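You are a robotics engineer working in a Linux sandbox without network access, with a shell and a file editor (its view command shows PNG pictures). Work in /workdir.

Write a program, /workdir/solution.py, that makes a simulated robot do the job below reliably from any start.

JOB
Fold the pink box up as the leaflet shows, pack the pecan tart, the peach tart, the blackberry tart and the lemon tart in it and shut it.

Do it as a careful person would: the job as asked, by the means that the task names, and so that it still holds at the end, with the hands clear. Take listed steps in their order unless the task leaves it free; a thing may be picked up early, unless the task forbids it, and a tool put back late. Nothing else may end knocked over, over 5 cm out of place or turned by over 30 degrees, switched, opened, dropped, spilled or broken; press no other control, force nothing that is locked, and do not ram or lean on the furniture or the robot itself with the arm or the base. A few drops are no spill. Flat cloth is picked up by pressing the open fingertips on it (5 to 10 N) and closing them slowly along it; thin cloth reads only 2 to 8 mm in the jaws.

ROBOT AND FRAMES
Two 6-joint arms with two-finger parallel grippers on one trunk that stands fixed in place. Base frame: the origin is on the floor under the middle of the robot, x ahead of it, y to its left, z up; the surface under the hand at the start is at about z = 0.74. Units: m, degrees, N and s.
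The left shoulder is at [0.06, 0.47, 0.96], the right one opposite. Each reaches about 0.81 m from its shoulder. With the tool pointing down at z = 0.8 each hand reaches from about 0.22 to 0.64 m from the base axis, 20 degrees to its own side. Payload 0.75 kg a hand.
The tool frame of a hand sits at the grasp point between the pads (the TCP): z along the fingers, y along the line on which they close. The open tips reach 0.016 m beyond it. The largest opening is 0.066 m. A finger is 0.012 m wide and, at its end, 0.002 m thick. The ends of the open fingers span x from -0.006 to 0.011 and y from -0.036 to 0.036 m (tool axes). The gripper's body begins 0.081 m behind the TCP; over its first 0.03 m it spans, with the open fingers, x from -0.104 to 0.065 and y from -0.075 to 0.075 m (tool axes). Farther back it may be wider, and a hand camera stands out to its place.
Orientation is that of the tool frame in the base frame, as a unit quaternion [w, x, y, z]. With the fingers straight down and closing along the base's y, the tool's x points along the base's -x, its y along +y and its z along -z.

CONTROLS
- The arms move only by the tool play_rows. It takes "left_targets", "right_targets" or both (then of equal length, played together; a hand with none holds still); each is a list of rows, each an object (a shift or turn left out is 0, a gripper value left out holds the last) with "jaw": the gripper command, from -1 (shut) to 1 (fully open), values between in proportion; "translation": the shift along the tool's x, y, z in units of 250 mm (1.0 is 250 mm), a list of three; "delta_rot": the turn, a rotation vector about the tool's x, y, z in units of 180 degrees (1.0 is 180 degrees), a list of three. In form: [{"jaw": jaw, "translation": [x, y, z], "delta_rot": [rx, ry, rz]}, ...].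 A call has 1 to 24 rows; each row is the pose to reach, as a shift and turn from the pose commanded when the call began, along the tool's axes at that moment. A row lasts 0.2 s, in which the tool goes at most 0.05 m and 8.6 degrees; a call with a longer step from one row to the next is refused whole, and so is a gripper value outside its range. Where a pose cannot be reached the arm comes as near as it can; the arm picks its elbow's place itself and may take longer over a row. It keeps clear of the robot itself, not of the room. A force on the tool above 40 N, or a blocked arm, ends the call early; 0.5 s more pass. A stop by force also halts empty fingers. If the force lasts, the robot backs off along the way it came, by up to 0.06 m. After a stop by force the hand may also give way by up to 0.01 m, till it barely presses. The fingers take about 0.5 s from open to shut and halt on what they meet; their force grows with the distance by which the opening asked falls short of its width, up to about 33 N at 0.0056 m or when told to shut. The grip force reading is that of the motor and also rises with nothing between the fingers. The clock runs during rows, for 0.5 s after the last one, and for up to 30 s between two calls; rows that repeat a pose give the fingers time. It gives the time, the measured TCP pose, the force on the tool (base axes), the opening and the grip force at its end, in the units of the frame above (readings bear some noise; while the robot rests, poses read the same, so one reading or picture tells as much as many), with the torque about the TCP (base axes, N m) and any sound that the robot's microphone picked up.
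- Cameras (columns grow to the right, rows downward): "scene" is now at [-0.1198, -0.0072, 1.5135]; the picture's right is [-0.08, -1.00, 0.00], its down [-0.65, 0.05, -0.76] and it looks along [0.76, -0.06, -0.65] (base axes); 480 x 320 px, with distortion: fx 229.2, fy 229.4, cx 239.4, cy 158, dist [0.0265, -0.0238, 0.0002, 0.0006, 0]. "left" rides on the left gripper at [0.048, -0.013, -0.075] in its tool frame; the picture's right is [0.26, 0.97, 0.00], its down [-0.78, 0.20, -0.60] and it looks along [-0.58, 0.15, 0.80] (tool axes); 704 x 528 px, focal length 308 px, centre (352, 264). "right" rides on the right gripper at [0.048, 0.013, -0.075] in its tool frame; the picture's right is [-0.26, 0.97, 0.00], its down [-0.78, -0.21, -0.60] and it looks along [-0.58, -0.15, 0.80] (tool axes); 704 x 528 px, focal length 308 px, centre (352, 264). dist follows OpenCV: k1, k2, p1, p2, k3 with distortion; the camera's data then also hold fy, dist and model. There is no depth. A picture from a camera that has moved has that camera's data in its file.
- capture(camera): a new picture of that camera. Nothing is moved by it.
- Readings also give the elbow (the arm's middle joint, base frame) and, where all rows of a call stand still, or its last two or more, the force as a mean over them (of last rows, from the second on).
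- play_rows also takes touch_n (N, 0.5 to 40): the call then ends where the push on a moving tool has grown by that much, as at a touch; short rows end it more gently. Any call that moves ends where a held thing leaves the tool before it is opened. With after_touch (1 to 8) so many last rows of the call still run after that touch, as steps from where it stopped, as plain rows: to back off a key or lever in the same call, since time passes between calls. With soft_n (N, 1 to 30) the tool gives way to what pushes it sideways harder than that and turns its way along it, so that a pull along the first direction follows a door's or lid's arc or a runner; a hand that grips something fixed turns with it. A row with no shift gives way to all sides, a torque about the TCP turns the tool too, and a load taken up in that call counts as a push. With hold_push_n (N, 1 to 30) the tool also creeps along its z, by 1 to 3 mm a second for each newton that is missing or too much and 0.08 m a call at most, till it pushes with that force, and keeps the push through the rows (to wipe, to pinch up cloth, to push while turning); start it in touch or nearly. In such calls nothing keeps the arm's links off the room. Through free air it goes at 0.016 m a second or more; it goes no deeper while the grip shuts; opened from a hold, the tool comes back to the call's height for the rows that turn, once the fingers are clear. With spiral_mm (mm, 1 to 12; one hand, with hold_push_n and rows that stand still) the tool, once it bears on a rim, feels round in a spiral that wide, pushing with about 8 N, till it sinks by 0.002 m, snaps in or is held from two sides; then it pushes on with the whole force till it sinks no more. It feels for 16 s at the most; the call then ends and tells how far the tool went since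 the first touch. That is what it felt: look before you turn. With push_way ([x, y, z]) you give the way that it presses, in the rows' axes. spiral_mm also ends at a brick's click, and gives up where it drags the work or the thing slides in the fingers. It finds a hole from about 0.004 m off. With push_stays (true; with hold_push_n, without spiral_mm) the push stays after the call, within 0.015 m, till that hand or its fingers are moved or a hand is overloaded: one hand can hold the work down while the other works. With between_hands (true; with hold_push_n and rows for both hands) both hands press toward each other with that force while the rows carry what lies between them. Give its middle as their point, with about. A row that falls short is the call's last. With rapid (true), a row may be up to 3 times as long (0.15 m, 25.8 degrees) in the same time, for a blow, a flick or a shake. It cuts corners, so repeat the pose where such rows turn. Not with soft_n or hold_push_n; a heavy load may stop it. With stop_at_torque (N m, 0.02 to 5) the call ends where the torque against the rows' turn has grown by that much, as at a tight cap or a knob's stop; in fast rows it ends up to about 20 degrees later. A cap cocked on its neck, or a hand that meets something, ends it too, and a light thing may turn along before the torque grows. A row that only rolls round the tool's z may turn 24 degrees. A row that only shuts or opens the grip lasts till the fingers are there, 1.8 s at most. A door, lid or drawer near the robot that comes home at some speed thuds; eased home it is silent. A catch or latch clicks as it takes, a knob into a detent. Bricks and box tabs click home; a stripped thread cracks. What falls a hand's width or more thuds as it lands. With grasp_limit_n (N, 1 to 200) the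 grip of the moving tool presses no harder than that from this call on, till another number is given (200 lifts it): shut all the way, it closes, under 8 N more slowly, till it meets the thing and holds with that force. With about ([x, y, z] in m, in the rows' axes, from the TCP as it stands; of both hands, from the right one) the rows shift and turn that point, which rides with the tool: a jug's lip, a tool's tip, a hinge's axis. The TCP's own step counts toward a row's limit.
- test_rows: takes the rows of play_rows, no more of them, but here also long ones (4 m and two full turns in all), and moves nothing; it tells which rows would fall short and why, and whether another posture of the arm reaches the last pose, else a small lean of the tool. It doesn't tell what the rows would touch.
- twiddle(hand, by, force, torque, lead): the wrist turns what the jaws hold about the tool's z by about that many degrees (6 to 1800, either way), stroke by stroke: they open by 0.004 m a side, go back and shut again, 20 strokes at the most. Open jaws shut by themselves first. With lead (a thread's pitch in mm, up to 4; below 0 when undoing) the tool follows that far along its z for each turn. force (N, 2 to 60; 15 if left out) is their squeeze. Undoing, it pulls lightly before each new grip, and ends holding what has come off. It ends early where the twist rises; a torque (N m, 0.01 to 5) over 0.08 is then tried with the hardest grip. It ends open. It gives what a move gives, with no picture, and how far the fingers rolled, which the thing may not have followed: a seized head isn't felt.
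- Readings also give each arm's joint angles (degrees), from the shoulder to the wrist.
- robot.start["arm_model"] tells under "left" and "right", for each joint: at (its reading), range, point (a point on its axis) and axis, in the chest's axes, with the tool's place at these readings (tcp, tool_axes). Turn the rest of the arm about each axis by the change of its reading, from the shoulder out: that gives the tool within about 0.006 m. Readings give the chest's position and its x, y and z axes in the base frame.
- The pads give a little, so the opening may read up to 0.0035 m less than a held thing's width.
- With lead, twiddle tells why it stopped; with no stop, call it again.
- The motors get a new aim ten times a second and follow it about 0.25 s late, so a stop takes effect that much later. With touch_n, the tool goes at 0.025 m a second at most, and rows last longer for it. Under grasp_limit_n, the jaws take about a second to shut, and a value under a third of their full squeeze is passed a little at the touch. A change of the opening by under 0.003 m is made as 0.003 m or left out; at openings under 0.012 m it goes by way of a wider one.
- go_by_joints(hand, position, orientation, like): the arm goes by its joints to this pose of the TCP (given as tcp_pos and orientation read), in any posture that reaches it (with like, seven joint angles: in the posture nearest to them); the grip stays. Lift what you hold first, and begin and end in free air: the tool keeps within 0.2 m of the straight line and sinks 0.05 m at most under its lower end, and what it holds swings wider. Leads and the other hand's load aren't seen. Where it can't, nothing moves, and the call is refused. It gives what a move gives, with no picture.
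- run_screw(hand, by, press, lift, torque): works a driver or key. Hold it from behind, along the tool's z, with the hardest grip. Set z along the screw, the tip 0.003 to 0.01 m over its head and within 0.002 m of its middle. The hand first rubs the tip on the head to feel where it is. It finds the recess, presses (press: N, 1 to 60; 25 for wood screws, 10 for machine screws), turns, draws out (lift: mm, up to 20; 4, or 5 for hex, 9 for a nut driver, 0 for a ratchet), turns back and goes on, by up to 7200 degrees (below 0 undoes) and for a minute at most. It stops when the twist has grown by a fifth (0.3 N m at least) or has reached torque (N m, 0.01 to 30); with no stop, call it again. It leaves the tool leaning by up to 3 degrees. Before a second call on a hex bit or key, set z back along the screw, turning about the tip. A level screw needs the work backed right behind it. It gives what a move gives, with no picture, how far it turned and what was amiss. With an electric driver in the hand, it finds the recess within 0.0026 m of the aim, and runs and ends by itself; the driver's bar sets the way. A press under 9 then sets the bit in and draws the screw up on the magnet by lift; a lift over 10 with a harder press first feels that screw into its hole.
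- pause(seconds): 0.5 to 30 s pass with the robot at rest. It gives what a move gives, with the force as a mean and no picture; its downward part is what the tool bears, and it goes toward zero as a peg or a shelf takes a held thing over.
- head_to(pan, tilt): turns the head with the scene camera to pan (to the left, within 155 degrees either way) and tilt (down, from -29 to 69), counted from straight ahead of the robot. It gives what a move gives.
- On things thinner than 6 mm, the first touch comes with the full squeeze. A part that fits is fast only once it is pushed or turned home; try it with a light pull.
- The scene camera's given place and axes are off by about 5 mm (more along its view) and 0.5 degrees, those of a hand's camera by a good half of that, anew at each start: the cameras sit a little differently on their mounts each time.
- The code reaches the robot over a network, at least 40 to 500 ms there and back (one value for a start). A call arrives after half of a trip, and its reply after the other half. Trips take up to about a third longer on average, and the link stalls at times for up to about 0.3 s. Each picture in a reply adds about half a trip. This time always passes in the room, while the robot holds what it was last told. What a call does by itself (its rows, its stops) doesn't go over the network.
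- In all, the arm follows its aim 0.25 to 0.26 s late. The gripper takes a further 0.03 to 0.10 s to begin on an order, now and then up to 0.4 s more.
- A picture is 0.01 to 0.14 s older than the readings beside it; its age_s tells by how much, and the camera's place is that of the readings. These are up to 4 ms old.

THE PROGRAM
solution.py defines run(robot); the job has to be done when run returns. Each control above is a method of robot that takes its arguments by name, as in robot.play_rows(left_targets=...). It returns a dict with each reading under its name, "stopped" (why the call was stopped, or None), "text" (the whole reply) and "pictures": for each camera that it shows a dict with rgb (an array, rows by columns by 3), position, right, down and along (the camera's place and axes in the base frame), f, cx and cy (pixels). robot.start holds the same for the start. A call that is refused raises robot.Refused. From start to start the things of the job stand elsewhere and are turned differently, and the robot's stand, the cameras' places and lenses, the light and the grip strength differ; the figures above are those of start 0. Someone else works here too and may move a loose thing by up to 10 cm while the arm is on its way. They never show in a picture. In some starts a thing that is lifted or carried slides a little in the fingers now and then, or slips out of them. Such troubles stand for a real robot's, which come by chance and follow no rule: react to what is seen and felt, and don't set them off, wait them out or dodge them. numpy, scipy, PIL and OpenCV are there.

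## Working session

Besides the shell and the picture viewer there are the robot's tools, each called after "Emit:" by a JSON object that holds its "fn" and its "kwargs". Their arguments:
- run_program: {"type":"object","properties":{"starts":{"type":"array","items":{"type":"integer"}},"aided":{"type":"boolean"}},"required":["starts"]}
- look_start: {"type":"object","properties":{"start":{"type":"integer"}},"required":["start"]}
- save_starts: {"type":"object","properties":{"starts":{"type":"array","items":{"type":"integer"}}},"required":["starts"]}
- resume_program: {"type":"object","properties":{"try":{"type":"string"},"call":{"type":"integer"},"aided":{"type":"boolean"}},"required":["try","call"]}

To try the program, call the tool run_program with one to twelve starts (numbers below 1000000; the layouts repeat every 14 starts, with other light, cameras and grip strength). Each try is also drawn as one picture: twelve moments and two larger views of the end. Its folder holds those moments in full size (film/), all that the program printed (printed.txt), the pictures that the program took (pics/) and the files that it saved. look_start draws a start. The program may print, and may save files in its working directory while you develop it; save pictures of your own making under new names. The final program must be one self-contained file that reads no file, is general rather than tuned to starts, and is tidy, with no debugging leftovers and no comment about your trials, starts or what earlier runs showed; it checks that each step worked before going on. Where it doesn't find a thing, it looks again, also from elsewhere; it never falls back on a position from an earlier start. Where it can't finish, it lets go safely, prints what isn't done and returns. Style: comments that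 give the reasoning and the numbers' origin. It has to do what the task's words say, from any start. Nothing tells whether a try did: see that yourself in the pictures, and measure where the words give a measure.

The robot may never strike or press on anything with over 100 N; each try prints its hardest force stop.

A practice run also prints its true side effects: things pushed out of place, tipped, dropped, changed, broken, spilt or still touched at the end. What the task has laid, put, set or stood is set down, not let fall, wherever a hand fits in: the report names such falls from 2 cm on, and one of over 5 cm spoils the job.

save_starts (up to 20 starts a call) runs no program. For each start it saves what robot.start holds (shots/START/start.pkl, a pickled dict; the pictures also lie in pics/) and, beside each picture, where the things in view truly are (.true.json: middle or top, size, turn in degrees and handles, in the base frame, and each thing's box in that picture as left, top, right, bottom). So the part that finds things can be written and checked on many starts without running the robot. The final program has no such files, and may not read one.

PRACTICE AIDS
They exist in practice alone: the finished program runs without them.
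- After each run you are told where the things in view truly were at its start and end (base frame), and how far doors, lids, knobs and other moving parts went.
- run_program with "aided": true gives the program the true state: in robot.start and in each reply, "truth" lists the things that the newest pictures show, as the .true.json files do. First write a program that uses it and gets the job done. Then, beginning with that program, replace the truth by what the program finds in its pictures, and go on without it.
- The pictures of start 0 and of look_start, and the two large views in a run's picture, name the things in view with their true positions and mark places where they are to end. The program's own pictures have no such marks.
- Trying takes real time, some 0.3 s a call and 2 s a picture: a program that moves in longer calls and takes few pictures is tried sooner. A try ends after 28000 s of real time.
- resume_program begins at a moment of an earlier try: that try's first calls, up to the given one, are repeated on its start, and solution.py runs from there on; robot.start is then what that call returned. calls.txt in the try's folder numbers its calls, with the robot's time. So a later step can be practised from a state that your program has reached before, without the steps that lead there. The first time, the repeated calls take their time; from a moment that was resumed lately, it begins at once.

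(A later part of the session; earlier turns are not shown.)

```bash
cd /workdir && sed -n 1,400p p6_steps.py
```

```text
# ---------------------------------------------------------------- folding

# At this tilt the outer fingertip grazes the table when the inner one is on the 3 mm card.
LEVEL = -2.4
SIDES, WINGS = ["side+", "side-"], ["wing+", "wing-"]
# Places for the floor's middle: where the left hand reaches all flaps, where both hands reach the
# box, and where the right hand reaches into all of it.
ONE_HAND, TWO_HANDS, PACKING = (0.43, 0.21), (0.43, 0.04), (0.42, -0.04)
RELEASE = 0.058                                # an opening that clears a tart's rim by 3.5 mm a side
RAISED = 40                                    # from here on a pad slides on a flap's edge
RAKE_TILT = 28                                 # so far the hand can rock with the opposite flap upright
UPRIGHT = 86                                   # a side wall whose ears swing clear of the floor


# The stroke for the front wall: the inner fingertip's y and z (mm, box axes), the hand's lean
# toward the front (degrees) and the jaws' span (mm). It scoops up the inner wall's edge, goes
# round the front wall's crease and ends with the inner wall level over the box.
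FRONT_UP = [(-205, 40, 30, 0), (-200, 5, 30, 0), (-185, 5, 30, 0), (-183, 16, 30, 0),
            (-179, 26, 30, 0), (-171, 36, 30, 0), (-158, 47, 30, 0), (-142, 61, 30, 0), (-124, 75, 30, 20),
            (-103, 83, 30, 45), (-81, 86, 30, 66), (-60, 83, 30, 66), (-43, 77, 30, 66), (-38, 67, 25, 66),
            (-37, 58, 20, 66), (-37, 52, 15, 64)]
# Then round the inner wall's crease, 41 mm from it, while the outer finger backs the front wall.
FRONT_DOWN = [(-34, 53, 10, 49), (-35, 43, 3, 48), (-38, 35, 0, 45), (-42, 28, -2, 41), (-47, 22, -4, 36),
              (-53, 17, -5, 30), (-57, 12, -5, 26)]


def set_angle(most):
    """Where a crease comes to rest after being bent to most degrees."""
    return max(0.6 * (most - 10), 0)


def bend_for(rest):
    return rest / 0.6 + 10


def leaning(way, lean, roll):
    """A hand whose body leans by lean degrees toward way; at roll 0 its fingers close along way."""
    return hand_axes(-sin(lean) * way - cos(lean) * Z, way) @ turn(Z, roll)


def against(point, normal, R, depth=0.0):
    """Where the tip is when the last depth of the shut fingers touches the plane through point."""
    return point - normal * (finger_points(0, (0, depth)) @ R.T @ normal).min()


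def backed(pose, distance):
    return pose[0] - distance * pose[1][:, 2], pose[1]


def distance(box, other):
    """How far the floor's corners lie apart in two places of the box."""
    return max(np.linalg.norm(box.point(x, y, 0) - other.point(x, y, 0)) for x, y in PANELS["floor"][1])


class Job:
    def __init__(self, robot):
        self.rig = Rig(robot)
        self.eyes = Eyes(self.rig)
        self.left, self.right = self.rig.arms

    @property
    def box(self):
        return self.eyes.box

    def expect(self, angles):
        self.eyes.box = self.box.folded(angles)

    def plan(self, arms, path, other=None, things=None):
        """Picks arm, camera side and lean about the closing line for the poses path(twist)."""
        options = []
        for rank, arm in enumerate(arms):
            for flip in (0, 180):
                for lean in range(-30, 31, 5):
                    twist = turn(Z, flip) @ turn(Y, lean)
                    poses = path(twist)
                    q = arm.ik(*poses[0])
                    if q is not None:
                        cost = 0.2 * abs(lean) + 3 * rank + 0.3 * abs(q[5] - arm.q[5])
                        options.append((cost, arm, poses, (arm, twist)))
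        return self.rig.choose(options, other and other.outline(other.q), things)

    def pressed(self, name, share=1.0):
        """The box when a finger beside this flap has taken it that share of the way down to the table.

        Once the back wall is creased the lid stands off the table. Pressed down, it makes the
        light box rear up behind it, which does no harm.
        """
        return self.box.folded({crease: (1 - share) * self.box.angle[crease] for crease in ("back wall", "lid")
                                if name not in SIDES})

    def pin(self, name, offset, share=1.0):
        """Where the inner fingertip stands so that the outer one clears the flap's edge by 4.5 mm."""
        middle, out, along, up = self.pressed(name, share).crease(name)
        inset = min(OPENING - 0.0045 - self.box.edge(name)[0], reach_of(name) + 0.003 - 0.006 * (name in SIDES))
        # A wing's straight edge lies 16 mm nearer to the lid's end than its crease's middle.
        offset += 0.016 * (name in WINGS) * np.sign(along @ self.box.axes @ Y)
        return middle + offset * along + CARD / 2 * up - inset * out, out, inset

    @staticmethod
    def rocked(pin, out, twist, tilt, span, lift=0.0):
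        """The pose with the inner fingertip on pin, and the outer one raised by rocking over it."""
        R = hand_axes(sin(tilt) * out - cos(tilt) * Z, out) @ twist
        corner = TIP_HALF * abs(R[2, 0])       # a hand that leans stands on a corner of its tip
        return pin + span / 2 * (cos(tilt) * out + sin(tilt) * Z) + (lift + corner) * Z, R

    def straddle(self, arms, name, offset, tilt):
        """Brings the open hand over a flap, with room to rock by tilt, and measures the flap from there."""
        creases = [name]
        for _ in range(4):
            # Folding shifts the box by some millimetres each time.
            if name in SIDES and np.hypot(self.box.x - ONE_HAND[0], self.box.y - ONE_HAND[1]) > 0.04:
                self.drag(self.left, *ONE_HAND)
            elif name not in SIDES:
                self.carry(*TWO_HANDS, within=0.04)
            pin, out, _ = self.pin(name, offset)
            envelope = ((-3, OPENING, 0.07), (-3, OPENING), (tilt / 2, 0.055), (tilt, 0.05), (tilt, 0.035))
            arm, twist = self.plan(arms, lambda t: [self.rocked(pin, out, t, *step) for step in envelope],
                                   things=self.eyes.things(self.pressed(name)))
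            self.rig.park(self.rig.other(arm))
            self.rig.travel(arm, *self.rocked(self.pin(name, offset, 0)[0], out, twist, -3, OPENING, 0.065), OPENING)
            if not self.eyes.glance(arm, creases):
                # A flap that stands upright shows edge-on from here, so it is measured from aside.
                self.eyes.look(arm, creases)
                creases = []
            elif np.linalg.norm(self.pin(name, offset)[0] - pin) < 0.025:
                return arm, twist
        raise Trouble("the %s keeps moving away" % name)

    def touch_down(self, arm, twist, name, offset, tilt, press, squeeze):
        """Pins the card to the table beside a flap's crease; returns the way back up."""
        rig, out = self.rig, self.pin(name, offset)[1]
        stages = [(0, 0.055), (0, 0.006)] + [(share, 0.006) for share in (0.25, 0.5, 0.75, 1) if name not in SIDES]
        ways = [Way(*self.rocked(self.pin(name, offset, share)[0], out, twist, tilt, OPENING, lift))
                for share, lift in stages]
        rig.move(arm, *ways, grasp_limit_n=squeeze)
        rig.settle(arm)
        rig.move(arm, Way(ways[-1].p - 0.006 * Z), Way(), Way(push=-press * Z), step=0.003)
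        return ways[::-1]

    def pinch(self, arm, twist, name, offset):
        """Raises a flap that lies flat, or nearly so.

        The inner fingertip presses the card down beside the crease, and the outer pad squeezes the
        flap's edge and takes it up by friction as the hand rocks over the inner tip.
        """
        rig = self.rig
        pin, out, inset = self.pin(name, offset)
        length, rise = np.linalg.norm(self.box.edge(name)), self.box.edge(name)[1]
        # The inner tip slides under about 0.6 of the press. So the squeeze is light, and the arm
        # adds to it on the outer pad's side. A raised flap needs less, as the squeeze lifts it too.
        flat = rise < 0.006
        squeeze, push = 9 if flat else 7, -19 * Z - 1.5 * out
        retreat = self.touch_down(arm, twist, name, offset, LEVEL if flat else 0, 19, squeeze)
        reached, tilt = 0, 0
        # Rock slowly at first: the outer tip can slide up to the edge only once the table
        # bears little of it, and must be there before it has risen by the card's thickness.
        rig.move(arm, *[Way(*self.rocked(pin, out, twist, lead, OPENING - 0.0045), 0, push)
                        for lead in np.r_[[LEVEL] * 5, np.linspace(LEVEL, 0, 12)] * flat])
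        self.note("pinch", arm)
        for goal in (10, 20, 31, 42):
            span = rig.gap(arm)
            if span < 0.5 * length:                        # the edge has slid on the pad, or off it
                break
            # Rock about the inner tip where it now is.
            pin = pin + out * (out @ (rig.where(arm)[0] - pin) - span / 2 * cos(tilt))
            # Half of the press's part along the tilted jaws adds to the squeeze.
            rig.move(arm, *[Way(*self.rocked(pin, out, twist, lead, span - 0.0002 * (lead - tilt)))
                            for lead in np.linspace(tilt, goal, 5)[1:]],
                     grasp_limit_n=float(max(2, squeeze - 19 / 2 * sin(tilt))))
            self.note("t%d" % goal, arm)
            tilt, reached = goal, np.degrees(np.arcsin(rise / length)) + 1.2 * tilt
        # A crease takes its set slowly. Then the hand rocks back, still pinning the card, as the jaws open.
        span = rig.gap(arm)
        pin = pin + out * (out @ (rig.where(arm)[0] - pin) - span / 2 * cos(tilt))
        rig.move(arm, *[Way()] * (8 if reached > 30 and span > 0.5 * length else 1))
        spans = np.linspace(span, OPENING, 8)
        rig.move(arm, *[Way(*self.rocked(pin, out, twist, lead, width), width, -15 * Z)
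                        for lead, width in zip(np.linspace(tilt, 5, 8)[1:], spans[1:])],
                 Way(push=0 * Z), *retreat)
        self.expect({name: max(self.box.angle[name], set_angle(reached))})

    def rake(self, arm, twist, name, most):
        """Bends a raised flap over to most degrees, or as far toward that as the jaws' span allows.

        The inner fingertip pins the card, and the outer one goes over the crease on an arc: high
        enough for a good lever, and well below the flap's edge.
        """
        rig = self.rig
        pin, out, inset = self.pin(name, 0)
        length = reach_of(name)
        # Tilt buys lever, until the gripper's rail nears the opposite side wall or wing.
        things = self.eyes.things(self.pressed(name))
        limit = max([RAKE_TILT] + [tilt for tilt in (32, 36, 40) if rig.margin(
            arm, [self.rocked(pin, out, twist, tilt, span) for span in (0.02, 0.045)], things=things) > 4])
        ways = []
        for fold in np.r_[np.arange(30, most, 8.0), most] - 3:     # the card's thickness adds 3 degrees
            radius = min(length - 0.014, np.sqrt(OPENING ** 2 - (inset * sin(fold)) ** 2) - inset * cos(fold),
                         inset * sin(limit) / max(sin(fold - limit), 0.1))
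            tip = vec(inset + radius * cos(fold), radius * sin(fold))
            tilt, span = np.degrees(np.arctan2(tip[1], tip[0])), min(np.linalg.norm(tip), OPENING)
            # The flap's edge must stay 2 mm short of the inner pad.
            if inset * cos(tilt) + length * cos(fold + 3 - tilt) < 0.002:
                break
            ways.append(Way(*self.rocked(pin, out, twist, tilt, span), span))
            reached = fold + 3
        retreat = self.touch_down(arm, twist, name, 0, 0, 18, 200)
        rig.move(arm, Way(push=-18 * Z - 2 * out), *ways, *[Way()] * 10, step=0.002, turn_step=2.5)
        self.note("most %d inset %d limit %d" % (reached, inset * 1000, limit), arm)
        # The jaws act sooner than the arm does, so only a slow stroke keeps the inner tip in place.
        rig.move(arm, Way(push=-8 * Z), *ways[::-1], step=0.002)
        rig.move(arm, Way(*self.rocked(pin, out, twist, 0, OPENING), OPENING, 0 * Z), *retreat)
        self.expect({name: max(self.box.angle[name], set_angle(reached))})
        if reached > 140:
            # From 135 degrees on, a side's ears bear on the card beside it and bend back.
            self.expect(dict.fromkeys(carried_by(name)[1:], -10.0))

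    def prise(self, arms, name):
        """Creases a flap that lies on the table until it stays up far enough to be raked."""
        for offset in (0, 0.015, -0.015) * 4:
            if self.box.angle[name] < RAISED + 5:
                arm, twist = self.straddle(arms, name, offset, 42)
            if self.box.angle[name] > RAISED:
                return
            self.pinch(arm, twist, name, offset)
            self.expect({name: min(self.box.angle[name], RAISED)})
        raise Trouble("the %s doesn't come up" % name)

    def stand_up(self, arms, name, goal):
        """Bends a raised flap over until it stays within 5 degrees of goal."""
        extra = 0
        for _ in range(5):
            arm, twist = self.straddle(arms, name, 0, RAKE_TILT)
            before = self.box.angle[name]
            self.rake(arm, twist, name, min(bend_for(goal) + extra, 175))
            self.eyes.look(arm, [name])
            if self.box.angle[name] > goal - 5:
                return
            if before > goal - 25:
                extra += (goal - self.box.angle[name]) / 0.6
        raise Trouble("the %s doesn't stay up" % name)

    # -- moving the box

    def approach(self, arm, pose, width):
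        """Travels to a pose over the box, and makes sure that the box is still where it was."""
        before = self.box
        self.rig.travel(arm, *pose, width)
        if not self.eyes.glance(arm):
            self.eyes.look(arm)
            self.rig.travel(arm, *pose, width)
        if distance(before, self.box) > 0.005:
            raise Moved("the box keeps moving away")

    def route(self, x, y, yaw):
        """Places on the way to a goal, each shifted as far as needed to keep the box off other things."""
        box, stages = self.box, []
        for f in np.linspace(0, 1, 5 + int(abs(yaw - box.yaw) / 10))[1:]:
            stage = box.copy(x=box.x + f * (x - box.x), y=box.y + f * (y - box.y), yaw=box.yaw + f * (yaw - box.yaw))
            # A lid that swings toward the robot must stay short of its trunk.
            stage.x += max(0.13 - stage.corners()[:, 0].min(), 0)
            while self.eyes.tray_room(stage.corners()) < 0.025 * f:
                stage.y += 0.003
            while self.eyes.leaflet_room(stage.corners()) < 0.015:
                stage.x -= 0.003
            stages.append(stage)
        return stages

    def drag(self, arm, x, y):
        """Slides the flat blank under two fingertips, which grip it better than the table does."""
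        rig = self.rig
        rig.park(rig.other(arm))
        for _ in range(6):
            stages = self.route(x, y, self.box.yaw)
            if distance(self.box, stages[-1]) < 0.025:
                return
            # The fingers stand on the blank's middle of mass, so that it doesn't turn.
            spots = [stage.point(0, 0.06, CARD) for stage in (self.box, *stages)]
            across = np.cross(Z, unit(spots[0] - arm.shoulder))

            def path(twist):
                R = hand_axes(-Z, across) @ twist
                return [(against(spot, Z, R), R) for spot in (spots[0] + 0.07 * Z, *spots, spots[-1] + 0.07 * Z)]

            above, first, *slide, clear = path(self.plan([arm], path)[1])
            self.approach(arm, above, OPENING)
            rig.move(arm, Way(first[0] + 0.005 * Z), Way(*first), Way(push=-14 * Z), Way(), step=0.012)
            rig.move(arm, *[Way(*pose) for pose in slide], Way(), Way(push=0 * Z), Way(*clear), step=0.012)
            self.eyes.box = stages[-1]
            self.eyes.follow(arm)
        raise Trouble("the blank doesn't slide")

    def grip_poses(self, box, name, offset, twist, angle=UPRIGHT):
        """The hand on a side wall that stands upright, 20 mm below its top edge."""
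        R, t = box.folded({name: angle}).frames()[name]
        side = X if name == "side+" else -X
        return t + R @ (0.108 * side + offset * Y), R @ hand_axes(-side, Z) @ twist

    def grip(self, arm, pose, held=False):
        """Takes hold of a side wall; held says that the other hand has the box already."""
        rig = self.rig
        if held:
            rig.travel(arm, *backed(pose, 0.06), 0.05)
        else:
            self.approach(arm, backed(pose, 0.06), 0.05)
        rig.move(arm, Way(*pose), Way())
        rig.settle(arm)
        rig.move(arm, Way(width=0.012), Way(), Way(width=0), *[Way()] * 3, grasp_limit_n=200)
        self.note("grip", arm)
        if not 0.0005 < rig.gap(arm) < 0.006:
            raise Trouble("the side wall was not between the fingers")

    def let_go(self, arm):
        """Takes the push off a hand, opens it a little and draws it back."""
        width = min(self.rig.gap(arm) + 0.026, OPENING)
        self.rig.move(arm, Way(push=0 * Z), Way(), Way(width=width), Way(), Way(), Way(*backed(arm.pose(), 0.07)))

    def plan_carry(self, stages):
        """The arm and its poses for as many of the stages as one grip on a side wall allows."""
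        things, others = self.rig.things(), self.eyes.things(None)
        for count in sorted({len(stages), min(len(stages), 10), min(len(stages), 5)}, reverse=True):
            options = []
            for name, arm, flip, lean, offset in product(SIDES, self.rig.arms, (0, 180), range(-30, 31, 10),
                                                         (-0.04, 0, 0.04)):
                twist = turn(Z, flip) @ turn(Y, lean)
                poses = [self.grip_poses(stage, name, offset, twist) for stage in (self.box, *stages[:count])]
                if hand_room(things, *poses[0]) > 0.015:
                    options.append((0.2 * abs(lean) + 50 * abs(offset), arm,
                                    [backed(poses[0], 0.06), *poses, backed(poses[-1], 0.07)], (arm, poses)))
            with suppress(Trouble):
                return self.rig.choose(options, things=others)
        raise Trouble("no way to take hold of the box")

    def carry(self, x, y, within=0.012):
        """Slides the box by a side wall to a new place, with its lid toward the left."""
        rig = self.rig
        for _ in range(6):
            # The lid swings round on the robot's side: the leaflet stands on the other.
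            self.eyes.box = self.box.copy(yaw=(self.box.yaw + 90) % 360 - 90)
            stages = self.route(x, y, 0)
            if distance(self.box, stages[-1]) < within:
                return
            arm, poses = self.plan_carry(stages)
            rig.park(rig.other(arm))
            self.grip(arm, poses[0])
            rig.move(arm, *[Way(*pose) for pose in poses[1:]], Way(), step=0.012, turn_step=4)
            self.note("carried", arm)
            self.let_go(arm)
            self.eyes.box = stages[len(poses) - 2]
            self.eyes.follow(arm, SIDES)
        raise Trouble("the box doesn't get to its place")

    def hold_side(self, arm, name, angle=UPRIGHT, offset=0.04, held=False):
        """Holds a side wall upright and presses the box down by it; the hand leans toward the lid."""
        options, back, other = [], self.box.axes @ Y, self.rig.other(arm)
        for flip, lean in product((0, 180), range(-40, 41, 5)):
            pose = self.grip_poses(self.box, name, offset, turn(Z, flip) @ turn(Y, lean), angle)
            cost = 0.2 * abs(np.degrees(np.arcsin(-pose[1][:, 2] @ back)) - 30) + 3 * pose[1][:, 0] @ back
            options.append((cost, arm, [backed(pose, 0.06), pose], pose))
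        self.grip(arm, self.rig.choose(options, other.outline(other.q)), held)
        self.rig.move(arm, Way(push=-10 * Z))

    # -- folding with one hand while the other holds the box

    def sweep(self, arm, name, most):
        """Pushes an ear or a side round to most degrees with shut fingers, and lets it come back."""
        rig, other = self.rig, self.rig.other(arm)
        start = self.box.angle[name]
        frames = [self.box.folded({name: angle}).frames()[name]
                  for angle in np.r_[np.arange(start - 18, most, 9.0), most]]
        # On the outer face, 16 mm under the top edge; on an ear, 36 mm from its crease.
        spot = vec(0.110 if "+" in name else -0.110,
                   0.1145 if "back" in name else -0.1145 if "front" in name else -0.05, -CARD / 2)
        inward = unit((arm.shoulder - self.box.middle(name)) * vec(1, 1, 0))
        options = []
        for lean, heading, roll in product(range(0, 36, 5), (0, -30, 30), range(0, 360, 45)):
            R = leaning(turn(Z, heading) @ inward, lean, roll)
            arc = [(against(t + F @ spot, -F[:, 2], R, 0.016), R) for F, t in frames]
            poses = [(arc[0][0] + 0.05 * Z, R), *arc]
            options.append((0.3 * lean + 0.02 * abs(heading), arm, poses[::3] + poses[-1:], poses))
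        poses = rig.choose(options, other.outline(other.q))
        rig.travel(arm, *poses[0], 0)
        rig.move(arm, *[Way(*pose) for pose in poses[1:]], *[Way()] * 10)
        self.note("sweep %s %d" % (name, most), arm)
        back = poses[:0:-1][:9]
        rig.move(arm, *[Way(*pose) for pose in back], Way(back[-1][0] + 0.05 * Z))
        self.expect({name: max(start, set_angle(most))})

    def turn_in_ear(self, arm, name, goal):
        extra = 0
        for _ in range(4):
            self.sweep(arm, name, min(bend_for(goal) + extra, 165))
            self.eyes.look(arm, [name, PANELS[name][0]])
            if self.box.angle[name] > goal - 8:
                return
            extra += min((goal - self.box.angle[name]) / 0.6, 15)
        raise Trouble("the %s doesn't stay in" % name)

    def roll_front(self, worker, holder):
```

```bash
cd /workdir && sed -n 400,741p p6_steps.py
```

```text
    def roll_front(self, worker, holder):
        """Raises the front wall, rolls the inner wall over the ears and clicks its tabs in.

        The ears fit under the wall top only with the sides upright, and the sides spring back
        to 85 degrees. So the holder keeps one side up until the wall top has caught its ear,
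        and then goes over to the other side.
        """
        rig = self.rig
        rig.park(worker)
        self.hold_side(holder, "side+", 91)
        box, front = self.box, self.box.axes @ -Y

        def way(twist, y, z, lean, span, push=None):
            R = leaning(front, lean, 0)
            tip = box.point(0, y * MM, z * MM) + span * MM / 2 * R[:, 1]
            return Way(tip + TIP_HALF * abs((R @ twist)[2, 0]) * Z, R @ twist, span * MM, push)

        def poses(twist):
            return [(w.p, w.R) for w in (way(twist, *row) for row in FRONT_UP + FRONT_DOWN)]

        twist = self.plan([worker], poses)[1]
        rig.travel(worker, *poses(twist)[0], 0)
        # Tipped back by 5 degrees, the box holds the inner wall's edge 23 mm up, against the
        # worker's finger, and the edge stays there by friction when the box is set down.
        (p, R), pivot, T = holder.pose(), box.point(0, 0.0815, 0), turn(box.axes @ X, -5)
        rig.move(holder, Way(push=-3 * Z), Way(pivot + T @ (p - pivot), T @ R), Way(), turn_step=2)
        self.note("tipped", holder)
        stroke = [way(twist, *row, -3 * front * (-190 < row[0] < -60)) for row in FRONT_UP[1:]]
        rig.move(worker, *stroke[:2], Way(), step=0.006)
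        self.note("under", worker)
        rig.move(holder, Way(p, R), Way(push=-10 * Z), turn_step=2)
        self.note("set down", worker)
        rig.move(worker, *stroke[2:], step=0.006)
        self.note("level", worker)
        self.let_go(holder)
        self.hold_side(holder, "side-", 91, 0.055, held=True)       # far back, clear of the worker's rail
        self.note("level", worker)
        for row in FRONT_DOWN:
            # Jaws that close during a move make the robot think that it lost a load.
            rig.move(worker, Way(width=row[3] * MM))
            rig.move(worker, way(twist, *row, -4 * Z), step=0.004)
            self.note("down %s" % (row,), worker)
        # The tabs now stand on the floor. Rocking the shut hand forward lifts them by 3 mm, so
        # that they slide to their slots, and rocking it back presses them in.
        rig.clicks = 0
        rig.move(worker, Way(width=0), *[Way()] * 4, grasp_limit_n=200)
        self.note("squeezed", worker)
        for swing in (5, 8, 11):
            for lean, push in ((swing, 0), (-swing, 8)):
                rocked = way(twist, -71, 15 + 0.2 * lean, lean, 12, -push * Z)
                rig.move(worker, Way(rocked.p, rocked.R, 0, rocked.push), Way(), Way(), turn_step=3)
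                self.note("rock %d" % lean, worker)
            if rig.clicks:
                break
        upright = way(twist, -72, 15, 0, 12, -8 * Z)
        rig.move(worker, Way(upright.p, upright.R, 0, upright.push), turn_step=3)
        self.note("upright", worker)
        if not rig.clicks:
            raise Trouble("the inner wall's tabs did not click")
        self.expect({"front wall": 90, "wall top": 82, "inner wall": 98, "side+": 90, "side-": 90,
                     "front ear+": 90, "front ear-": 90})
        self.let_go(holder)

    def tip_back(self, arm, most):
        """Creases the back wall by rocking the whole box over it, while the lid stays on the table."""
        rig, box = self.rig, self.box
        pivot, back = box.point(0, 0.0815, CARD / 2), box.axes @ Y
        turns = [turn(box.axes @ X, -angle) for angle in np.linspace(0, most, 9)]
        options = []
        for name, flip, lean, offset in product(SIDES, (0, 180), range(-40, 41, 5), (-0.02, 0, 0.02)):
            p, R = self.grip_poses(box, name, offset, turn(Z, flip) @ turn(Y, lean), 90)
            poses = [(pivot + T @ (p - pivot), T @ R) for T in turns]
            # The hand starts out leaning to the front, with its smaller camera toward the lid.
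            if R[:, 0] @ back > 0:
                cost = 0.3 * abs(np.degrees(np.arcsin(R[:, 2] @ back)) - 35) + 100 * abs(offset)
                options.append((cost, arm, [backed(poses[0], 0.06), *poses], poses))
        poses = rig.choose(options)
        rig.park(rig.other(arm))
        self.grip(arm, poses[0])
        rig.move(arm, *[Way(*pose, push=-4 * Z) for pose in poses[1:]], *[Way()] * 10, turn_step=3)
        self.note("tipped", arm)
        rig.move(arm, *[Way(*pose) for pose in poses[::-1]], turn_step=3)
        self.let_go(arm)
        # The lid's weight takes the back wall some 8 degrees below its set.
        self.expect({"back wall": set_angle(most) - 8})
        self.eyes.look(arm, ["back wall", "lid"])

    # -- packing

    def quarter(self, centre):
        """Which quarter of the box a tart fills properly; None if it is elsewhere."""
        local = ((centre - self.box.point(0, 0.002, 0)) @ self.box.axes)[:2]
        # Nearer to the middle it would crowd the others, and farther out a wing would cut into it.
        return tuple(np.sign(local)) if 0.024 < abs(local).min() and abs(local).max() < 0.04 else None

    def tart_options(self, arm, centre, leans, width, things):
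        """Ways to hold a tart at centre, 13 mm over its foot, with the fingers clear of the things."""
        options = []
        for heading, lean in product(range(0, 360, 15), leans):
            R = turn(Z, heading) @ hand_axes(-Z, Y) @ turn(Y, lean)
            p = centre - 0.0055 * Z + 0.005 * R[:, 2]
            q, room = arm.ik(p, R), hand_room(things, p, R, width) / MM
            if q is not None and room > 1:
                options.append((2 * max(9 - room, 0) + 0.3 * abs(q[5]), arm, [(p + 0.07 * Z, R), (p, R)], (p, R, lean)))
        return options

    def plan_tart(self, arm, centre):
        """How to take a tart, and how to set it into a free quarter of the box."""
        rig, eyes = self.rig, self.eyes
        things = rig.things()
        things = things[(np.linalg.norm(things - centre, axis=1) > 0.028)]
        others = [other for _, other in eyes.tarts if other is not centre]
        slots = [self.box.point(sx * spread, 0.002 + sy * spread, CRUST - TABLE - 0.001)
                 for sx, sy, spread in product((-1, 1), (-1, 1), (0.030, 0.033))
                 if (sx, sy) not in map(self.quarter, others)]
        slots = [slot for slot in slots if all(np.linalg.norm(slot - other) > 0.055 for other in others)]
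        width = RELEASE if abs((centre - self.box.point(0, 0, 0)) @ self.box.axes).max() < 0.08 else OPENING
        takes = [(cost + 0.25 * abs(way[2]), *rest, way)
                 for cost, *rest, way in self.tart_options(arm, centre, range(-35, 36, 5), width, things)]
        for side in (takes, [t for t in takes if t[3][2] > 0], [t for t in takes if t[3][2] < 0]):
            with suppress(Trouble):
                take = rig.choose(side)
                # The tart can swivel between the pads, so the hand may lean a little otherwise at the end.
                puts = [(cost + 0.3 * abs(way[2] - take[2]), *rest, way) for slot in slots for cost, *rest, way
                        in self.tart_options(arm, slot, take[2] + np.arange(-15, 16, 5), RELEASE, things)]
                return take[:2], rig.choose(puts)[:2], width
        raise Trouble("no way to get a tart into the box")

    def move_tart(self, arm, centre):
        rig, eyes = self.rig, self.eyes
        (p, R), put, width = self.plan_tart(arm, centre)
        rig.travel(arm, p + 0.07 * Z, R, width)
        # Someone may move it until the last moment, so look again twice on the way down.
        for lift in (0.07, 0.026):
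            rig.move(arm, Way(p + lift * Z), Way())
            seen = [new for _, new in eyes.spot_tarts(arm, centre, 0.07) if np.linalg.norm(new - centre) < 0.008]
            if not seen:
                rig.move(arm, Way(p + 0.07 * Z))
                return
            p, centre = p + seen[0] - centre, seen[0]
        rig.settle(arm)
        rig.move(arm, Way(p), Way(), step=0.012)
        # 4 N holds a tart's weight ten times over, and dents come at 7 N.
        rig.move(arm, Way(width=0), *[Way()] * 5, grasp_limit_n=4)
        self.note("took", arm)
        eyes.tarts = [tart for tart in eyes.tarts if tart[1] is not centre]
        lead = R.T @ (rig.where(arm)[0] - p)
        with suppress(Stopped):
            if rig.gap(arm) > 0.034:
                # The tart keeps its place between the pads, wherever the hand came to rest.
                p, R = put[0] + put[1] @ (lead * [1, 0, 1]), put[1]
                rig.move(arm, Way(arm.pose()[0] + 0.06 * Z), step=0.012, carrying=True)
                rig.travel(arm, p + 0.06 * Z, R, height=0.068, carrying=True)
                self.note("over", arm)
                if rig.gap(arm) > 0.034:
                    rig.move(arm, Way(p + 0.026 * Z), Way(), step=0.012, carrying=True)
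                    rig.settle(arm, carrying=True)
                    rig.move(arm, Way(p), Way(), step=0.006, carrying=True)
                    self.note("put", arm)
        # The cup tapers, so the jaws open past its rim before they rise.
        rig.move(arm, Way(width=RELEASE), *[Way()] * 3, Way(arm.pose()[0] + 0.06 * Z), step=0.012)

    def pack(self):
        """Sets the tarts into the box in the order asked, each in a quarter of its own."""
        eyes, arm, tray = self.eyes, self.right, self.eyes.tray[0]
        self.rig.park(self.left)
        # A tart that was moved or has slipped is looked for on the sheet, on its way, and round about.
        between = (tray + self.box.point(0, 0, 0)) / 2
        places = [tray, between] + [spot + 0.12 * way for spot in (between, tray) for way in (X, -X)] + [tray - 0.13 * Y]
        for _ in range(14):
            eyes.look(arm)
            eyes.spot_tarts(arm, self.box.point(0, 0, 0), 0.06)
            if len({self.quarter(centre) for _, centre in eyes.tarts} - {None}) == len(TARTS):
                return
            for place in places:
                if len(eyes.tarts) < len(TARTS):
                    eyes.search_tarts(arm, place)
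            loose = [tart for tart in eyes.tarts if self.quarter(tart[1]) is None]
            if not loose:
                raise Trouble("a tart is nowhere to be seen")
            self.move_tart(arm, min(loose, key=lambda tart: TARTS.index(tart[0]))[1])
        raise Trouble("the tarts don't stay where they are set")

    # -- shutting

    def on_lid(self, R, wall, lid):
        """Where the shut fingers bear on the lid's outside, 50 mm from its end, at these angles."""
        back = self.box.axes @ Y
        F, t = self.box.folded({"back wall": wall, "lid": lid}).frames()["lid"]
        end = t + F @ vec(0, PANELS["lid"][1][:, 1].max(), -CARD / 2)
        # While the lid lies flatter than the fingers' upper side, its end rests on that side.
        slope = max(wall + lid, 67)
        return against(end - 0.052 * (cos(slope) * back + sin(slope) * Z), sin(slope) * back - cos(slope) * Z, R)

    def shut(self):
        """The left hand pushes the lid over, while the right one backs the box and then tucks the flap in.

        Nothing latches the lid. It is held by the flap, which springs out against the inner wall.
        """
        rig, pusher, tucker = self.rig, self.left, self.right
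        rig.park(tucker)
        self.eyes.look(pusher, ["back wall", "lid"])
        box, back = self.box, self.box.axes @ Y

        def before_box(twist, y, z, lean):
            R = leaning(-back, lean, 0) @ twist
            return against(box.point(0, y, z), -back, R) + TIP_HALF * abs(R[2, 0]) * Z, R

        # As a stop the hand leans out of the flap's way; to tuck, its fingers' far side stands upright.
        rows = (-0.083, 0.042, 50), (-0.115, 0.06, 50), (-0.115, 0.058, 25), (-0.09, 0.058, 25), (-0.07, 0.058, 25)
        twist = self.plan([tucker], lambda t: [before_box(t, *row) for row in rows])[1]
        stop, aside, ready, touch, tucked = (before_box(twist, *row) for row in rows)
        # The back wall has the longer lever, so it comes up first, as the wings need to pass the ears.
        angles = [(wall, max(wall - 30, 0) / 8) for wall in np.linspace(min(box.angle["back wall"], 30) - 6, 90, 8)]
        angles += [(90, lid) for lid in (20, 30, 40, 50, 60, 70, 79, 90)]
        options = []
        for lean, roll in product((42, 38, 34), (90, 270)):
            R = leaning(back, lean, roll)
            poses = [(self.on_lid(R, *pair), R) for pair in angles]
            if R[2, 0] > 0:                    # the smaller camera faces the lid
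                options.append((42 - lean, pusher, poses, poses))
        *swing, ajar, home = rig.choose(options, things=np.zeros((0, 3)))

        rig.travel(pusher, swing[0][0] + 0.07 * back + 0.03 * Z, swing[0][1], 0)
        self.approach(tucker, aside, 0)
        rig.move(tucker, Way(stop[0] - 0.004 * back), Way())
        rig.settle(tucker)
        rig.move(tucker, Way(*stop), Way())
        rig.move(pusher, Way(swing[0][0] + 0.02 * back), *[Way(*pose) for pose in swing], Way(), step=0.008)
        self.note("swung", pusher)
        rig.move(tucker, Way(*aside), Way(*ready), Way())
        rig.move(tucker, Way(*touch), Way(*tucked, push=2 * back), Way(), Way(), step=0.004)
        self.note("tucked", tucker)
        rig.move(pusher, Way(*ajar), Way(), step=0.006)
        self.note("ajar", pusher)
        rig.move(tucker, Way(push=0 * Z), Way(*ready), Way(*backed(ready, 0.05)))
        rig.move(pusher, Way(*home, push=-2 * Z), Way(push=-back - 7 * Z), *[Way()] * 5, step=0.006)
        self.note("home", pusher)
        rig.move(pusher, Way(push=0 * Z), Way(home[0] + 0.08 * Z))
        self.expect({"back wall": 89, "lid": 92, "flap": 88, "back ear+": 90, "back ear-": 90})
        rig.park(tucker)
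        self.eyes.look(pusher, ["lid", "back wall"])
        # A wing or a flap that had stayed outside would hold the lid 15 degrees open or more.
        if self.box.angle["back wall"] < 83 or self.box.angle["back wall"] + self.box.angle["lid"] < 175:
            raise Trouble("the lid doesn't stay shut")

    # -- the steps of the job; each goes by what was last measured, so it can be taken again

    def get_bearings(self):
        for arm in self.rig.arms:
            self.rig.anchor(arm)
        self.eyes.find_things()
        self.eyes.calibrate()

    def raise_sides(self):
        arms = [self.left]
        for name in SIDES:
            self.prise(arms, name)
        for name in SIDES:
            if self.box.angle[name] < 81:
                self.stand_up(arms, name, 86)

    def turn_in_front_ears(self):
        self.carry(*TWO_HANDS)
        for sign in "-+":
            if self.box.angle["front ear" + sign] < 78:
                self.rig.park(self.right)
                self.hold_side(self.left, "side" + sign)
                self.turn_in_ear(self.right, "front ear" + sign, 86)
                self.let_go(self.left)

    def lock_front(self):
        self.turn_in_front_ears()
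        self.roll_front(self.right, self.left)

    def turn_in_back_ears(self):
        for sign in "+-":
            if self.box.angle["back ear" + sign] < 80:
                self.turn_in_ear(self.left, "back ear" + sign, 88)
        self.let_go(self.right)

    def raise_back(self):
        self.carry(*TWO_HANDS)
        self.tip_back(self.left, 88)

    def fold_lid_flaps(self):
        arms = [self.left]
        for name in WINGS:
            self.prise(arms, name)
        for _ in range(3):
            # A wing finds its way past the side wall only from 85 degrees on. The flap is
            # left well short of square, so that it will press on the inner wall.
            for name in WINGS:
                if self.box.angle[name] < 87:
                    self.stand_up(arms, name, 92)
            self.prise(arms, "flap")
            if self.box.angle["flap"] < 58:
                self.stand_up(arms, "flap", 65)
            self.eyes.look(self.left, WINGS)
            if min(self.box.angle[name] for name in WINGS) >= 87:
                return
        raise Trouble("the wings don't stay up")

    def prop_lid(self):
        """Leaves the lid standing off the table, so that a finger can get behind it."""
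        if self.box.angle["back wall"] < 18:
            self.carry(*TWO_HANDS)
            self.tip_back(self.left, 70)
        self.rig.park(self.left)
        self.eyes.tarts = []
        self.eyes.search_tarts(self.right, self.eyes.tray[0])
        self.carry(*PACKING)

    def recover(self):
        """Frees both hands, and measures the box afresh."""
        self.withdraw()
        if self.eyes.slack[self.left] is FINE_SLACK:
            self.eyes.follow(self.left, [name for name in CREASES if self.box.middle(name)[2] > TABLE + CARD])

    def withdraw(self):
        for arm in self.rig.arms:
            with suppress(Trouble):
                if arm.pose()[0][2] < TABLE + 0.12:
                    self.let_go(arm)
        for arm in self.rig.arms:
            with suppress(Trouble):
                self.rig.park(arm)

    def steps(self):
        return [("find the things", self.get_bearings),
                ("raise the sides", self.raise_sides),
                ("turn in the front ears", self.turn_in_front_ears),
                ("lock the front wall", self.lock_front),
                ("turn in the back ears", self.turn_in_back_ears),
                ("raise the back wall", self.raise_back),
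                ("fold the lid's wings and flap", self.fold_lid_flaps),
                ("set the box ready for packing", self.prop_lid),
                ("pack the tarts", self.pack),
                ("shut the lid", self.shut)]

    def note(self, *words):
        pass
```

```bash
cd /workdir && cat p3_box.py dev2.py dbgv.py sm.sh lg.sh
```

```text
# ---------------------------------------------------------------- the box

CARD = 0.003
WALL = 0.0512                                  # from a wall's crease to its top edge
# The blank, in mm, as measured from above. The origin is the middle of the floor and y runs
# toward the lid. Each panel: parent, and its outline, which starts with the crease and runs
# counterclockwise. A name that ends in "+" has a mirror image at negative x.
_BLANK = {
    "floor": (None, [(-76.7, -81.5), (76.7, -81.5), (76.7, 81.5), (-76.7, 81.5)]),
    "side+": ("floor", [(76.5, 78.5), (76.5, -78.5), (127.7, -78.5), (127.7, 78.5)]),
    "front ear+": ("side+", [(125.8, -78.5), (79.7, -78.5), (79.7, -138), (115.5, -138), (125.8, -118)]),
    "back ear+": ("side+", [(79.5, 78.5), (125.8, 78.5), (125.8, 116.5), (115.5, 136.8), (79.5, 136.8)]),
    "front wall": ("floor", [(78, -81.5), (-78, -81.5), (-78, -132.7), (78, -132.7)]),
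    "wall top": ("front wall", [(74, -132.7), (-74, -132.7), (-74, -139.3), (74, -139.3)]),
    "inner wall": ("wall top", [(72.7, -139.3), (-72.7, -139.3), (-72.7, -188.2), (-59.5, -188.2),
                                (-59, -191.2), (-26.5, -191.2), (-26, -188.2), (26, -188.2),
                                (26.5, -191.2), (59, -191.2), (59.5, -188.2), (72.7, -188.2)]),
    "back wall": ("floor", [(-76.6, 81.5), (76.6, 81.5), (76.6, 133), (-76.6, 133)]),
    "lid": ("back wall", [(-72.3, 133), (72.3, 133), (72.3, 285.5), (-72.3, 285.5)]),
    "wing+": ("lid", [(71.5, 278.8), (71.5, 138), (80, 140.5), (88, 145), (97.2, 155), (107.3, 170),
                      (115, 185.5), (115, 263)]),
    "flap": ("lid", [(-68, 285.5), (68, 285.5), (55.3, 328.3), (-55.3, 328.3)]),
}
PANELS = {}
for _name, (_parent, _outline) in _BLANK.items():
    _outline = np.array(_outline) * MM
    PANELS[_name] = _parent, _outline
    if _name.endswith("+"):
        PANELS[_name.replace("+", "-")] = (_parent.replace("+", "-"),
                                           np.roll(_outline[::-1], 2, axis=0) * [-1, 1])
CREASES = [name for name in PANELS if name != "floor"]


class Box:
    """Where the box stands and how far each crease is folded, in degrees."""

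    def __init__(self, x, y, yaw):
        self.x, self.y, self.yaw = x, y, yaw
        self.angle = dict.fromkeys(CREASES, 0.0)

    def copy(self, **changes):
        twin = Box(self.x, self.y, self.yaw)
        twin.angle = dict(self.angle)
        twin.__dict__.update(changes)
        return twin

    def folded(self, angles):
        return self.copy(angle={**self.angle, **angles})

    @property
    def axes(self):
        return turn(Z, self.yaw)

    def point(self, x, y, z):
        """A point given from the middle of the floor, with z from the table."""
        return vec(self.x, self.y, TABLE) + self.axes @ vec(x, y, z)

    def frames(self):
        """For each panel (R, t), which take the flat blank's mid-plane to the base frame."""
        frames = {"floor": (self.axes, self.point(0, 0, CARD / 2))}
        for name in CREASES:
            parent, outline = PANELS[name]
            R, t = frames[parent]
            a, b = np.c_[outline[:2], [0, 0]]
            fold = turn(unit(b - a), self.angle[name])
            frames[name] = R @ fold, t + R @ (a - fold @ a)
        return frames

    def crease(self, name):
        """The crease's middle, and the ways outward, along it and inward-up, with the flap unfolded."""
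        parent, outline = PANELS[name]
        R, t = self.frames()[parent]
        a, b = np.c_[outline[:2], [0, 0]]
        along = unit(b - a)
        return t + R @ (a + b) / 2, R @ np.cross(Z, along), R @ along, R[:, 2]

    def edge(self, name):
        """How far out from its crease, and how high over it, a flap ends."""
        return reach_of(name) * vec(cos(self.angle[name]), sin(self.angle[name]))

    def corners(self):
        return np.vstack([t + PANELS[name][1] @ R[:, :2].T for name, (R, t) in self.frames().items()])

    def middle(self, name):
        R, t = self.frames()[name]
        return t + R @ np.r_[PANELS[name][1].mean(0), 0]


def reach_of(name):
    """How far a flap stands out from its crease."""
    outline = PANELS[name][1]
    along = unit(outline[1] - outline[0])
    return ((outline - outline[0]) @ [-along[1], along[0]]).max()

_F=open("log.txt","a")
def log(*a): _F.write(" ".join(str(x) for x in a)+"\n"); _F.flush()
JL=False; ALLTEXT=False
class Spy:
    def __init__(s,robot): s._r=robot; s.start=robot.start; s.Refused=robot.Refused; s.n=0; s.tb=truth_box(robot.start.get('truth')); s.T={}; s.live=None; s.take(robot.start)
    def take(s,r):
        s.live=r.get('truth'); s.tb=truth_box(s.live,s.tb)
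        for t in s.live or []: s.T[t['name']]=t
        if r.get('stopped'): log('   STOP',s.n,r['stopped'][:260])
        if 'text' in r:
            for l in r['text'].split('\n'):
                if l and not l.startswith(('left','right','time','chest','head')) and (ALLTEXT or any(w in l for w in('sound','click','thud','hear','short','reach','near'))): log('   TEXT',s.n,l[:250])
    def __getattr__(s,k):
        f=getattr(s._r,k)
        def g(**kw):
            s.n+=1; r=f(**kw); s.take(r); return r
        return g
class DEyes(Eyes):
    count=0
    def note(s,*a): log(*a)
    def overview(s):
        v=Eyes.overview(s); Image.fromarray(v.rgb).save('c%03d_over.png'%s.rig.robot.n); pickle.dump(v.__dict__,open('o%03d.pkl'%s.rig.robot.n,'wb')); return v
    def snap(s,arm):
        v=Eyes.snap(s,arm); s.count+=1; spy=s.rig.robot
        pickle.dump(dict(rgb=v.rgb,hand=arm.name,t=v.t,R=v.R,focal=v.focal,centre=v.centre,slack=v.slack,exp=s.box.__dict__,truth=spy.tb and spy.tb.__dict__,T=spy.live),open('v%03d.pkl'%s.count,'wb')); return v
    def glance(s,arm,creases=(),**k):
        r=Eyes.glance(s,arm,creases,**k); spy=s.rig.robot
        draw(s.views[-1],s.box,'v%03d_%s.png'%(s.count,arm.name))
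        log('LOOK%d'%s.count,'' if r else 'FAILED',show(s.box.folded({k:0 for k in CREASES if k not in creases})),'sup %d/%d'%support(s.views,s.box),'sd',' '.join('%.1f'%v for k,v in s.doubt.items() if k in creases),'| true',show(spy.tb.folded({k:0 for k in CREASES if k not in creases})) if spy.tb else '')
        return r
    def spot_tarts(s,arm,middle,reach):
        DBG.clear(); r=Eyes.spot_tarts(s,arm,middle,reach); T={k:np.array(t['centre']) for k,t in s.rig.robot.T.items() if k.endswith(' tart')}; o=[]
        for (kind,c),g in zip(r,DBG):
            n=min(T,key=lambda n:np.linalg.norm(T[n]-c)) if T else None
            o.append('%s%s %s %s'%(kind[:4],'' if not T or n.startswith(kind) else '!'+n,((c-(T[n] if T else 0))[:2]*1000).round(1),g[:10]))
        log('TARTS%d'%s.count,'; '.join(o),'next',DBG[-1]); return r
class DRig(Rig):
    def anchor(s,arm):
        if s.robot.n>2: log('   anchor',s.robot.n,arm.name,((s.where(arm)[0]-arm.pose()[0])*1000).round(1))
        Rig.anchor(s,arm)
    def resync(s,arm,moving=False):
        Rig.resync(s,arm,moving)
        if moving: log('   resync F',s.reply[arm.name+'_ft_force'],((arm.sent[0]-s.read_tcp(arm)[0])*1000).round(1))
class DJob(Job):
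    def __init__(s,robot):
        s.rig=DRig(Spy(robot)); s.eyes=DEyes(s.rig); s.left,s.right=s.rig.arms
    def note(s,tag,arm=None):
        spy=s.rig.robot; o=''
        if arm:
            p,R=s.rig.where(arm); o='%s e%s F%s w%.1f'%(arm.name[0].upper(),np.round(s.box.axes.T@(p-arm.pose()[0])*1000,1),np.round(s.rig.reply[arm.name+'_ft_force']).astype(int),s.rig.gap(arm)*1000)
        if arm and JL: o+=' dq%s way%s'%(np.degrees(s.rig.read_joints(arm)+arm.zero-arm.q).round(2),arm.way.round().astype(int))
        live=[t['name'] for t in spy.live or []]; tb=spy.tb
        if tb is not None:
            tb=tb.folded({k:0 for k,v in TN.items() if 'pink box '+v not in live}); pb=spy.T.get('pink box',{})
            o+=' '+show(tb)+(' TILT%s z%s'%(pb.get('tilt'),pb['centre'][2]) if pb.get('tilt') else '')
        log('#%d'%spy.n,tag,o)
    def scene(s,tag):
        r=s.rig.robot.capture(camera='scene'); Image.fromarray(r['pictures']['scene']['rgb']).save('c%03d_%s.png'%(s.rig.robot.n,tag))
    def shot(s,arm,tag):
        r=s.rig.robot.capture(camera=arm.name); Image.fromarray(r['pictures'][arm.name]['rgb']).save('c%03d_%s_%s.png'%(s.rig.robot.n,tag,arm.name))
    def ck(s,tag):
        st=dict(n=s.rig.robot.n,count=s.eyes.count,arms=[a.__dict__ for a in s.rig.arms],box=s.box.__dict__,mount=[s.eyes.mount[a] for a in s.rig.arms],slack=[s.eyes.slack[a] for a in s.rig.arms],tb=s.rig.robot.tb and s.rig.robot.tb.__dict__,T=s.rig.robot.T,start=s.start0,extra=getattr(s,'extra',{}),tarts=s.eyes.tarts,leaflet=s.eyes.leaflet,tray=s.eyes.tray)
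        pickle.dump(st,open('ck_%s.pkl'%tag,'wb')); log('CK',tag,'call',s.rig.robot.n,'t',s.rig.reply['time'])
def mkbox(d):
    b=Box(0,0,0); b.__dict__.update(d); return b
def begin(robot,ck=None):
    if robot.start['time']<1:
        j=DJob(robot); j.start0={k:v for k,v in robot.start.items()}; return j,False
    st=pickle.load(open('/workdir/runs/'+ck,'rb'))
    class R0: start=st['start']; Refused=robot.Refused
    j=DJob(R0); j.start0=st['start']; spy=j.rig.robot; spy._r=robot; spy.n=st['n']; spy.T=st['T']; spy.tb=st['tb'] and mkbox(st['tb']); j.eyes.count=st['count']; j.extra=st['extra']
    if 'left_tcp_pos' in robot.start: j.rig.reply=robot.start
    for a,d,m,sl in zip(j.rig.arms,st['arms'],st['mount'],st['slack']): a.adrift=False; a.__dict__.update(d); j.eyes.mount[a]=m; j.eyes.slack[a]=FINE_SLACK
    j.eyes.box=mkbox(st['box']); j.eyes.tarts=st.get('tarts',[]); j.eyes.leaflet=st.get('leaflet'); j.eyes.tray=st.get('tray'); return j,True
def run(robot):
    import traceback
    try: main(robot)
    except Exception: log(traceback.format_exc()[-900:])

def work(j,first=0,last=99,tries=3):
    import traceback,time
    for k,(what,step) in enumerate(j.steps()):
        if not first<=k<=last: continue
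        fails=0; lost=False
        while True:
            try:
                if lost: j.recover()
                step(); break
            except (Trouble,j.rig.robot.Refused) as e:
                tb=traceback.extract_tb(e.__traceback__); lost=not isinstance(e,Moved); fails+=1 if lost else 0.2
                log('TROUBLE' if lost else 'MOVED','#%d'%j.rig.robot.n,what,':',str(e)[:200],'@',' '.join(f.name for f in tb[1:]))
                if lost: j.scene('trouble'); j.note('state')
            if fails>=tries: log('GAVE UP',what); j.withdraw(); return
        j.note('DONE '+what); j.ck('%d'%k)
    if last>=len(j.steps())-1: j.withdraw(); j.scene('end'); j.note('END')
import pickle, json
from PIL import Image
np.set_printoptions(suppress=True,precision=4,linewidth=160)
TN={'side-':'left side','side+':'right side','front ear-':'left front ear','front ear+':'right front ear','back ear-':'left back ear','back ear+':'right back ear','front wall':'front wall','wall top':'wall top','inner wall':'inner wall','back wall':'back wall','lid':'lid','wing-':'left lid wing','wing+':'right lid wing','flap':'lid flap'}
SHORT={'side-':'S-','side+':'S+','front ear-':'FE-','front ear+':'FE+','back ear-':'BE-','back ear+':'BE+','front wall':'FW','wall top':'WT','inner wall':'IW','back wall':'BW','lid':'LID','wing-':'W-','wing+':'W+','flap':'FL'}
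def truth_box(T,old=None):
    T={t['name']:t for t in T or []}; b=old.copy() if old else None
    if 'pink box' in T:
        t=T['pink box']; n=Box(t['centre'][0],t['centre'][1],t['yaw']); b=n if b is None else n.folded(b.angle)
    if b is None: return None
    for k,v in TN.items():
        if 'pink box '+v in T: b.angle[k]=T['pink box '+v]['now']
    return b
def show(b): return '(%.1f %.1f %.1f) '%(b.x*1000,b.y*1000,b.yaw)+' '.join('%s=%.0f'%(SHORT[k],v) for k,v in b.angle.items() if abs(v)>0.9)
def draw(view,box,path=None,scale=1):
    o=Outline(view,box).search(2); im=cv2.resize(np.ascontiguousarray(view.rgb),None,fx=scale,fy=scale)
    for p,c,w in zip(o.pixels,o.clarity,o.weight): cv2.circle(im,(int((p[0]+.5)*scale),int((p[1]+.5)*scale)),1 if scale==1 else 2,((0,255,0) if w==1 else (0,255,255)) if c>0.5 else (0,0,255),-1)
    if path: Image.fromarray(im).save(path)
    return im
def mkbox(d):
    b=Box(0,0,0); b.__dict__.update(d); return b
# summary of the newest run's logs: sh sm.sh [run number]
r=${1:-$(ls runs | tail -1 | cut -c1-3)}
for d in runs/${r}_*; do echo "== $d"; grep -E "TROUBLE|GAVE|STOP|Error|File|END|DONE shut|calibration|TEXT" $d/log.txt | grep -v "left the tool" | cut -c1-${2:-230} | head -${3:-14}; grep -E "^CK" $d/log.txt | awk '{printf "%s:%s ",$2,$4}'; echo; done
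# sh lg.sh RUN FROMCALL TOCALL [drop-regex] [width]
d=$(ls -d runs/$1* | tail -1)
awk -v a=${2:-0} -v b=${3:-9999} '/^#[0-9]+/{n=substr($1,2)+0} n>=a&&n<=b' $d/log.txt | sed -E "s/${4:-ZZZZ}//g; s/\.0([ )])/\1/g; s/ +/ /g; s/stopped in row/row/; s/\(the readings.*//" | cut -c1-${5:-170}
```

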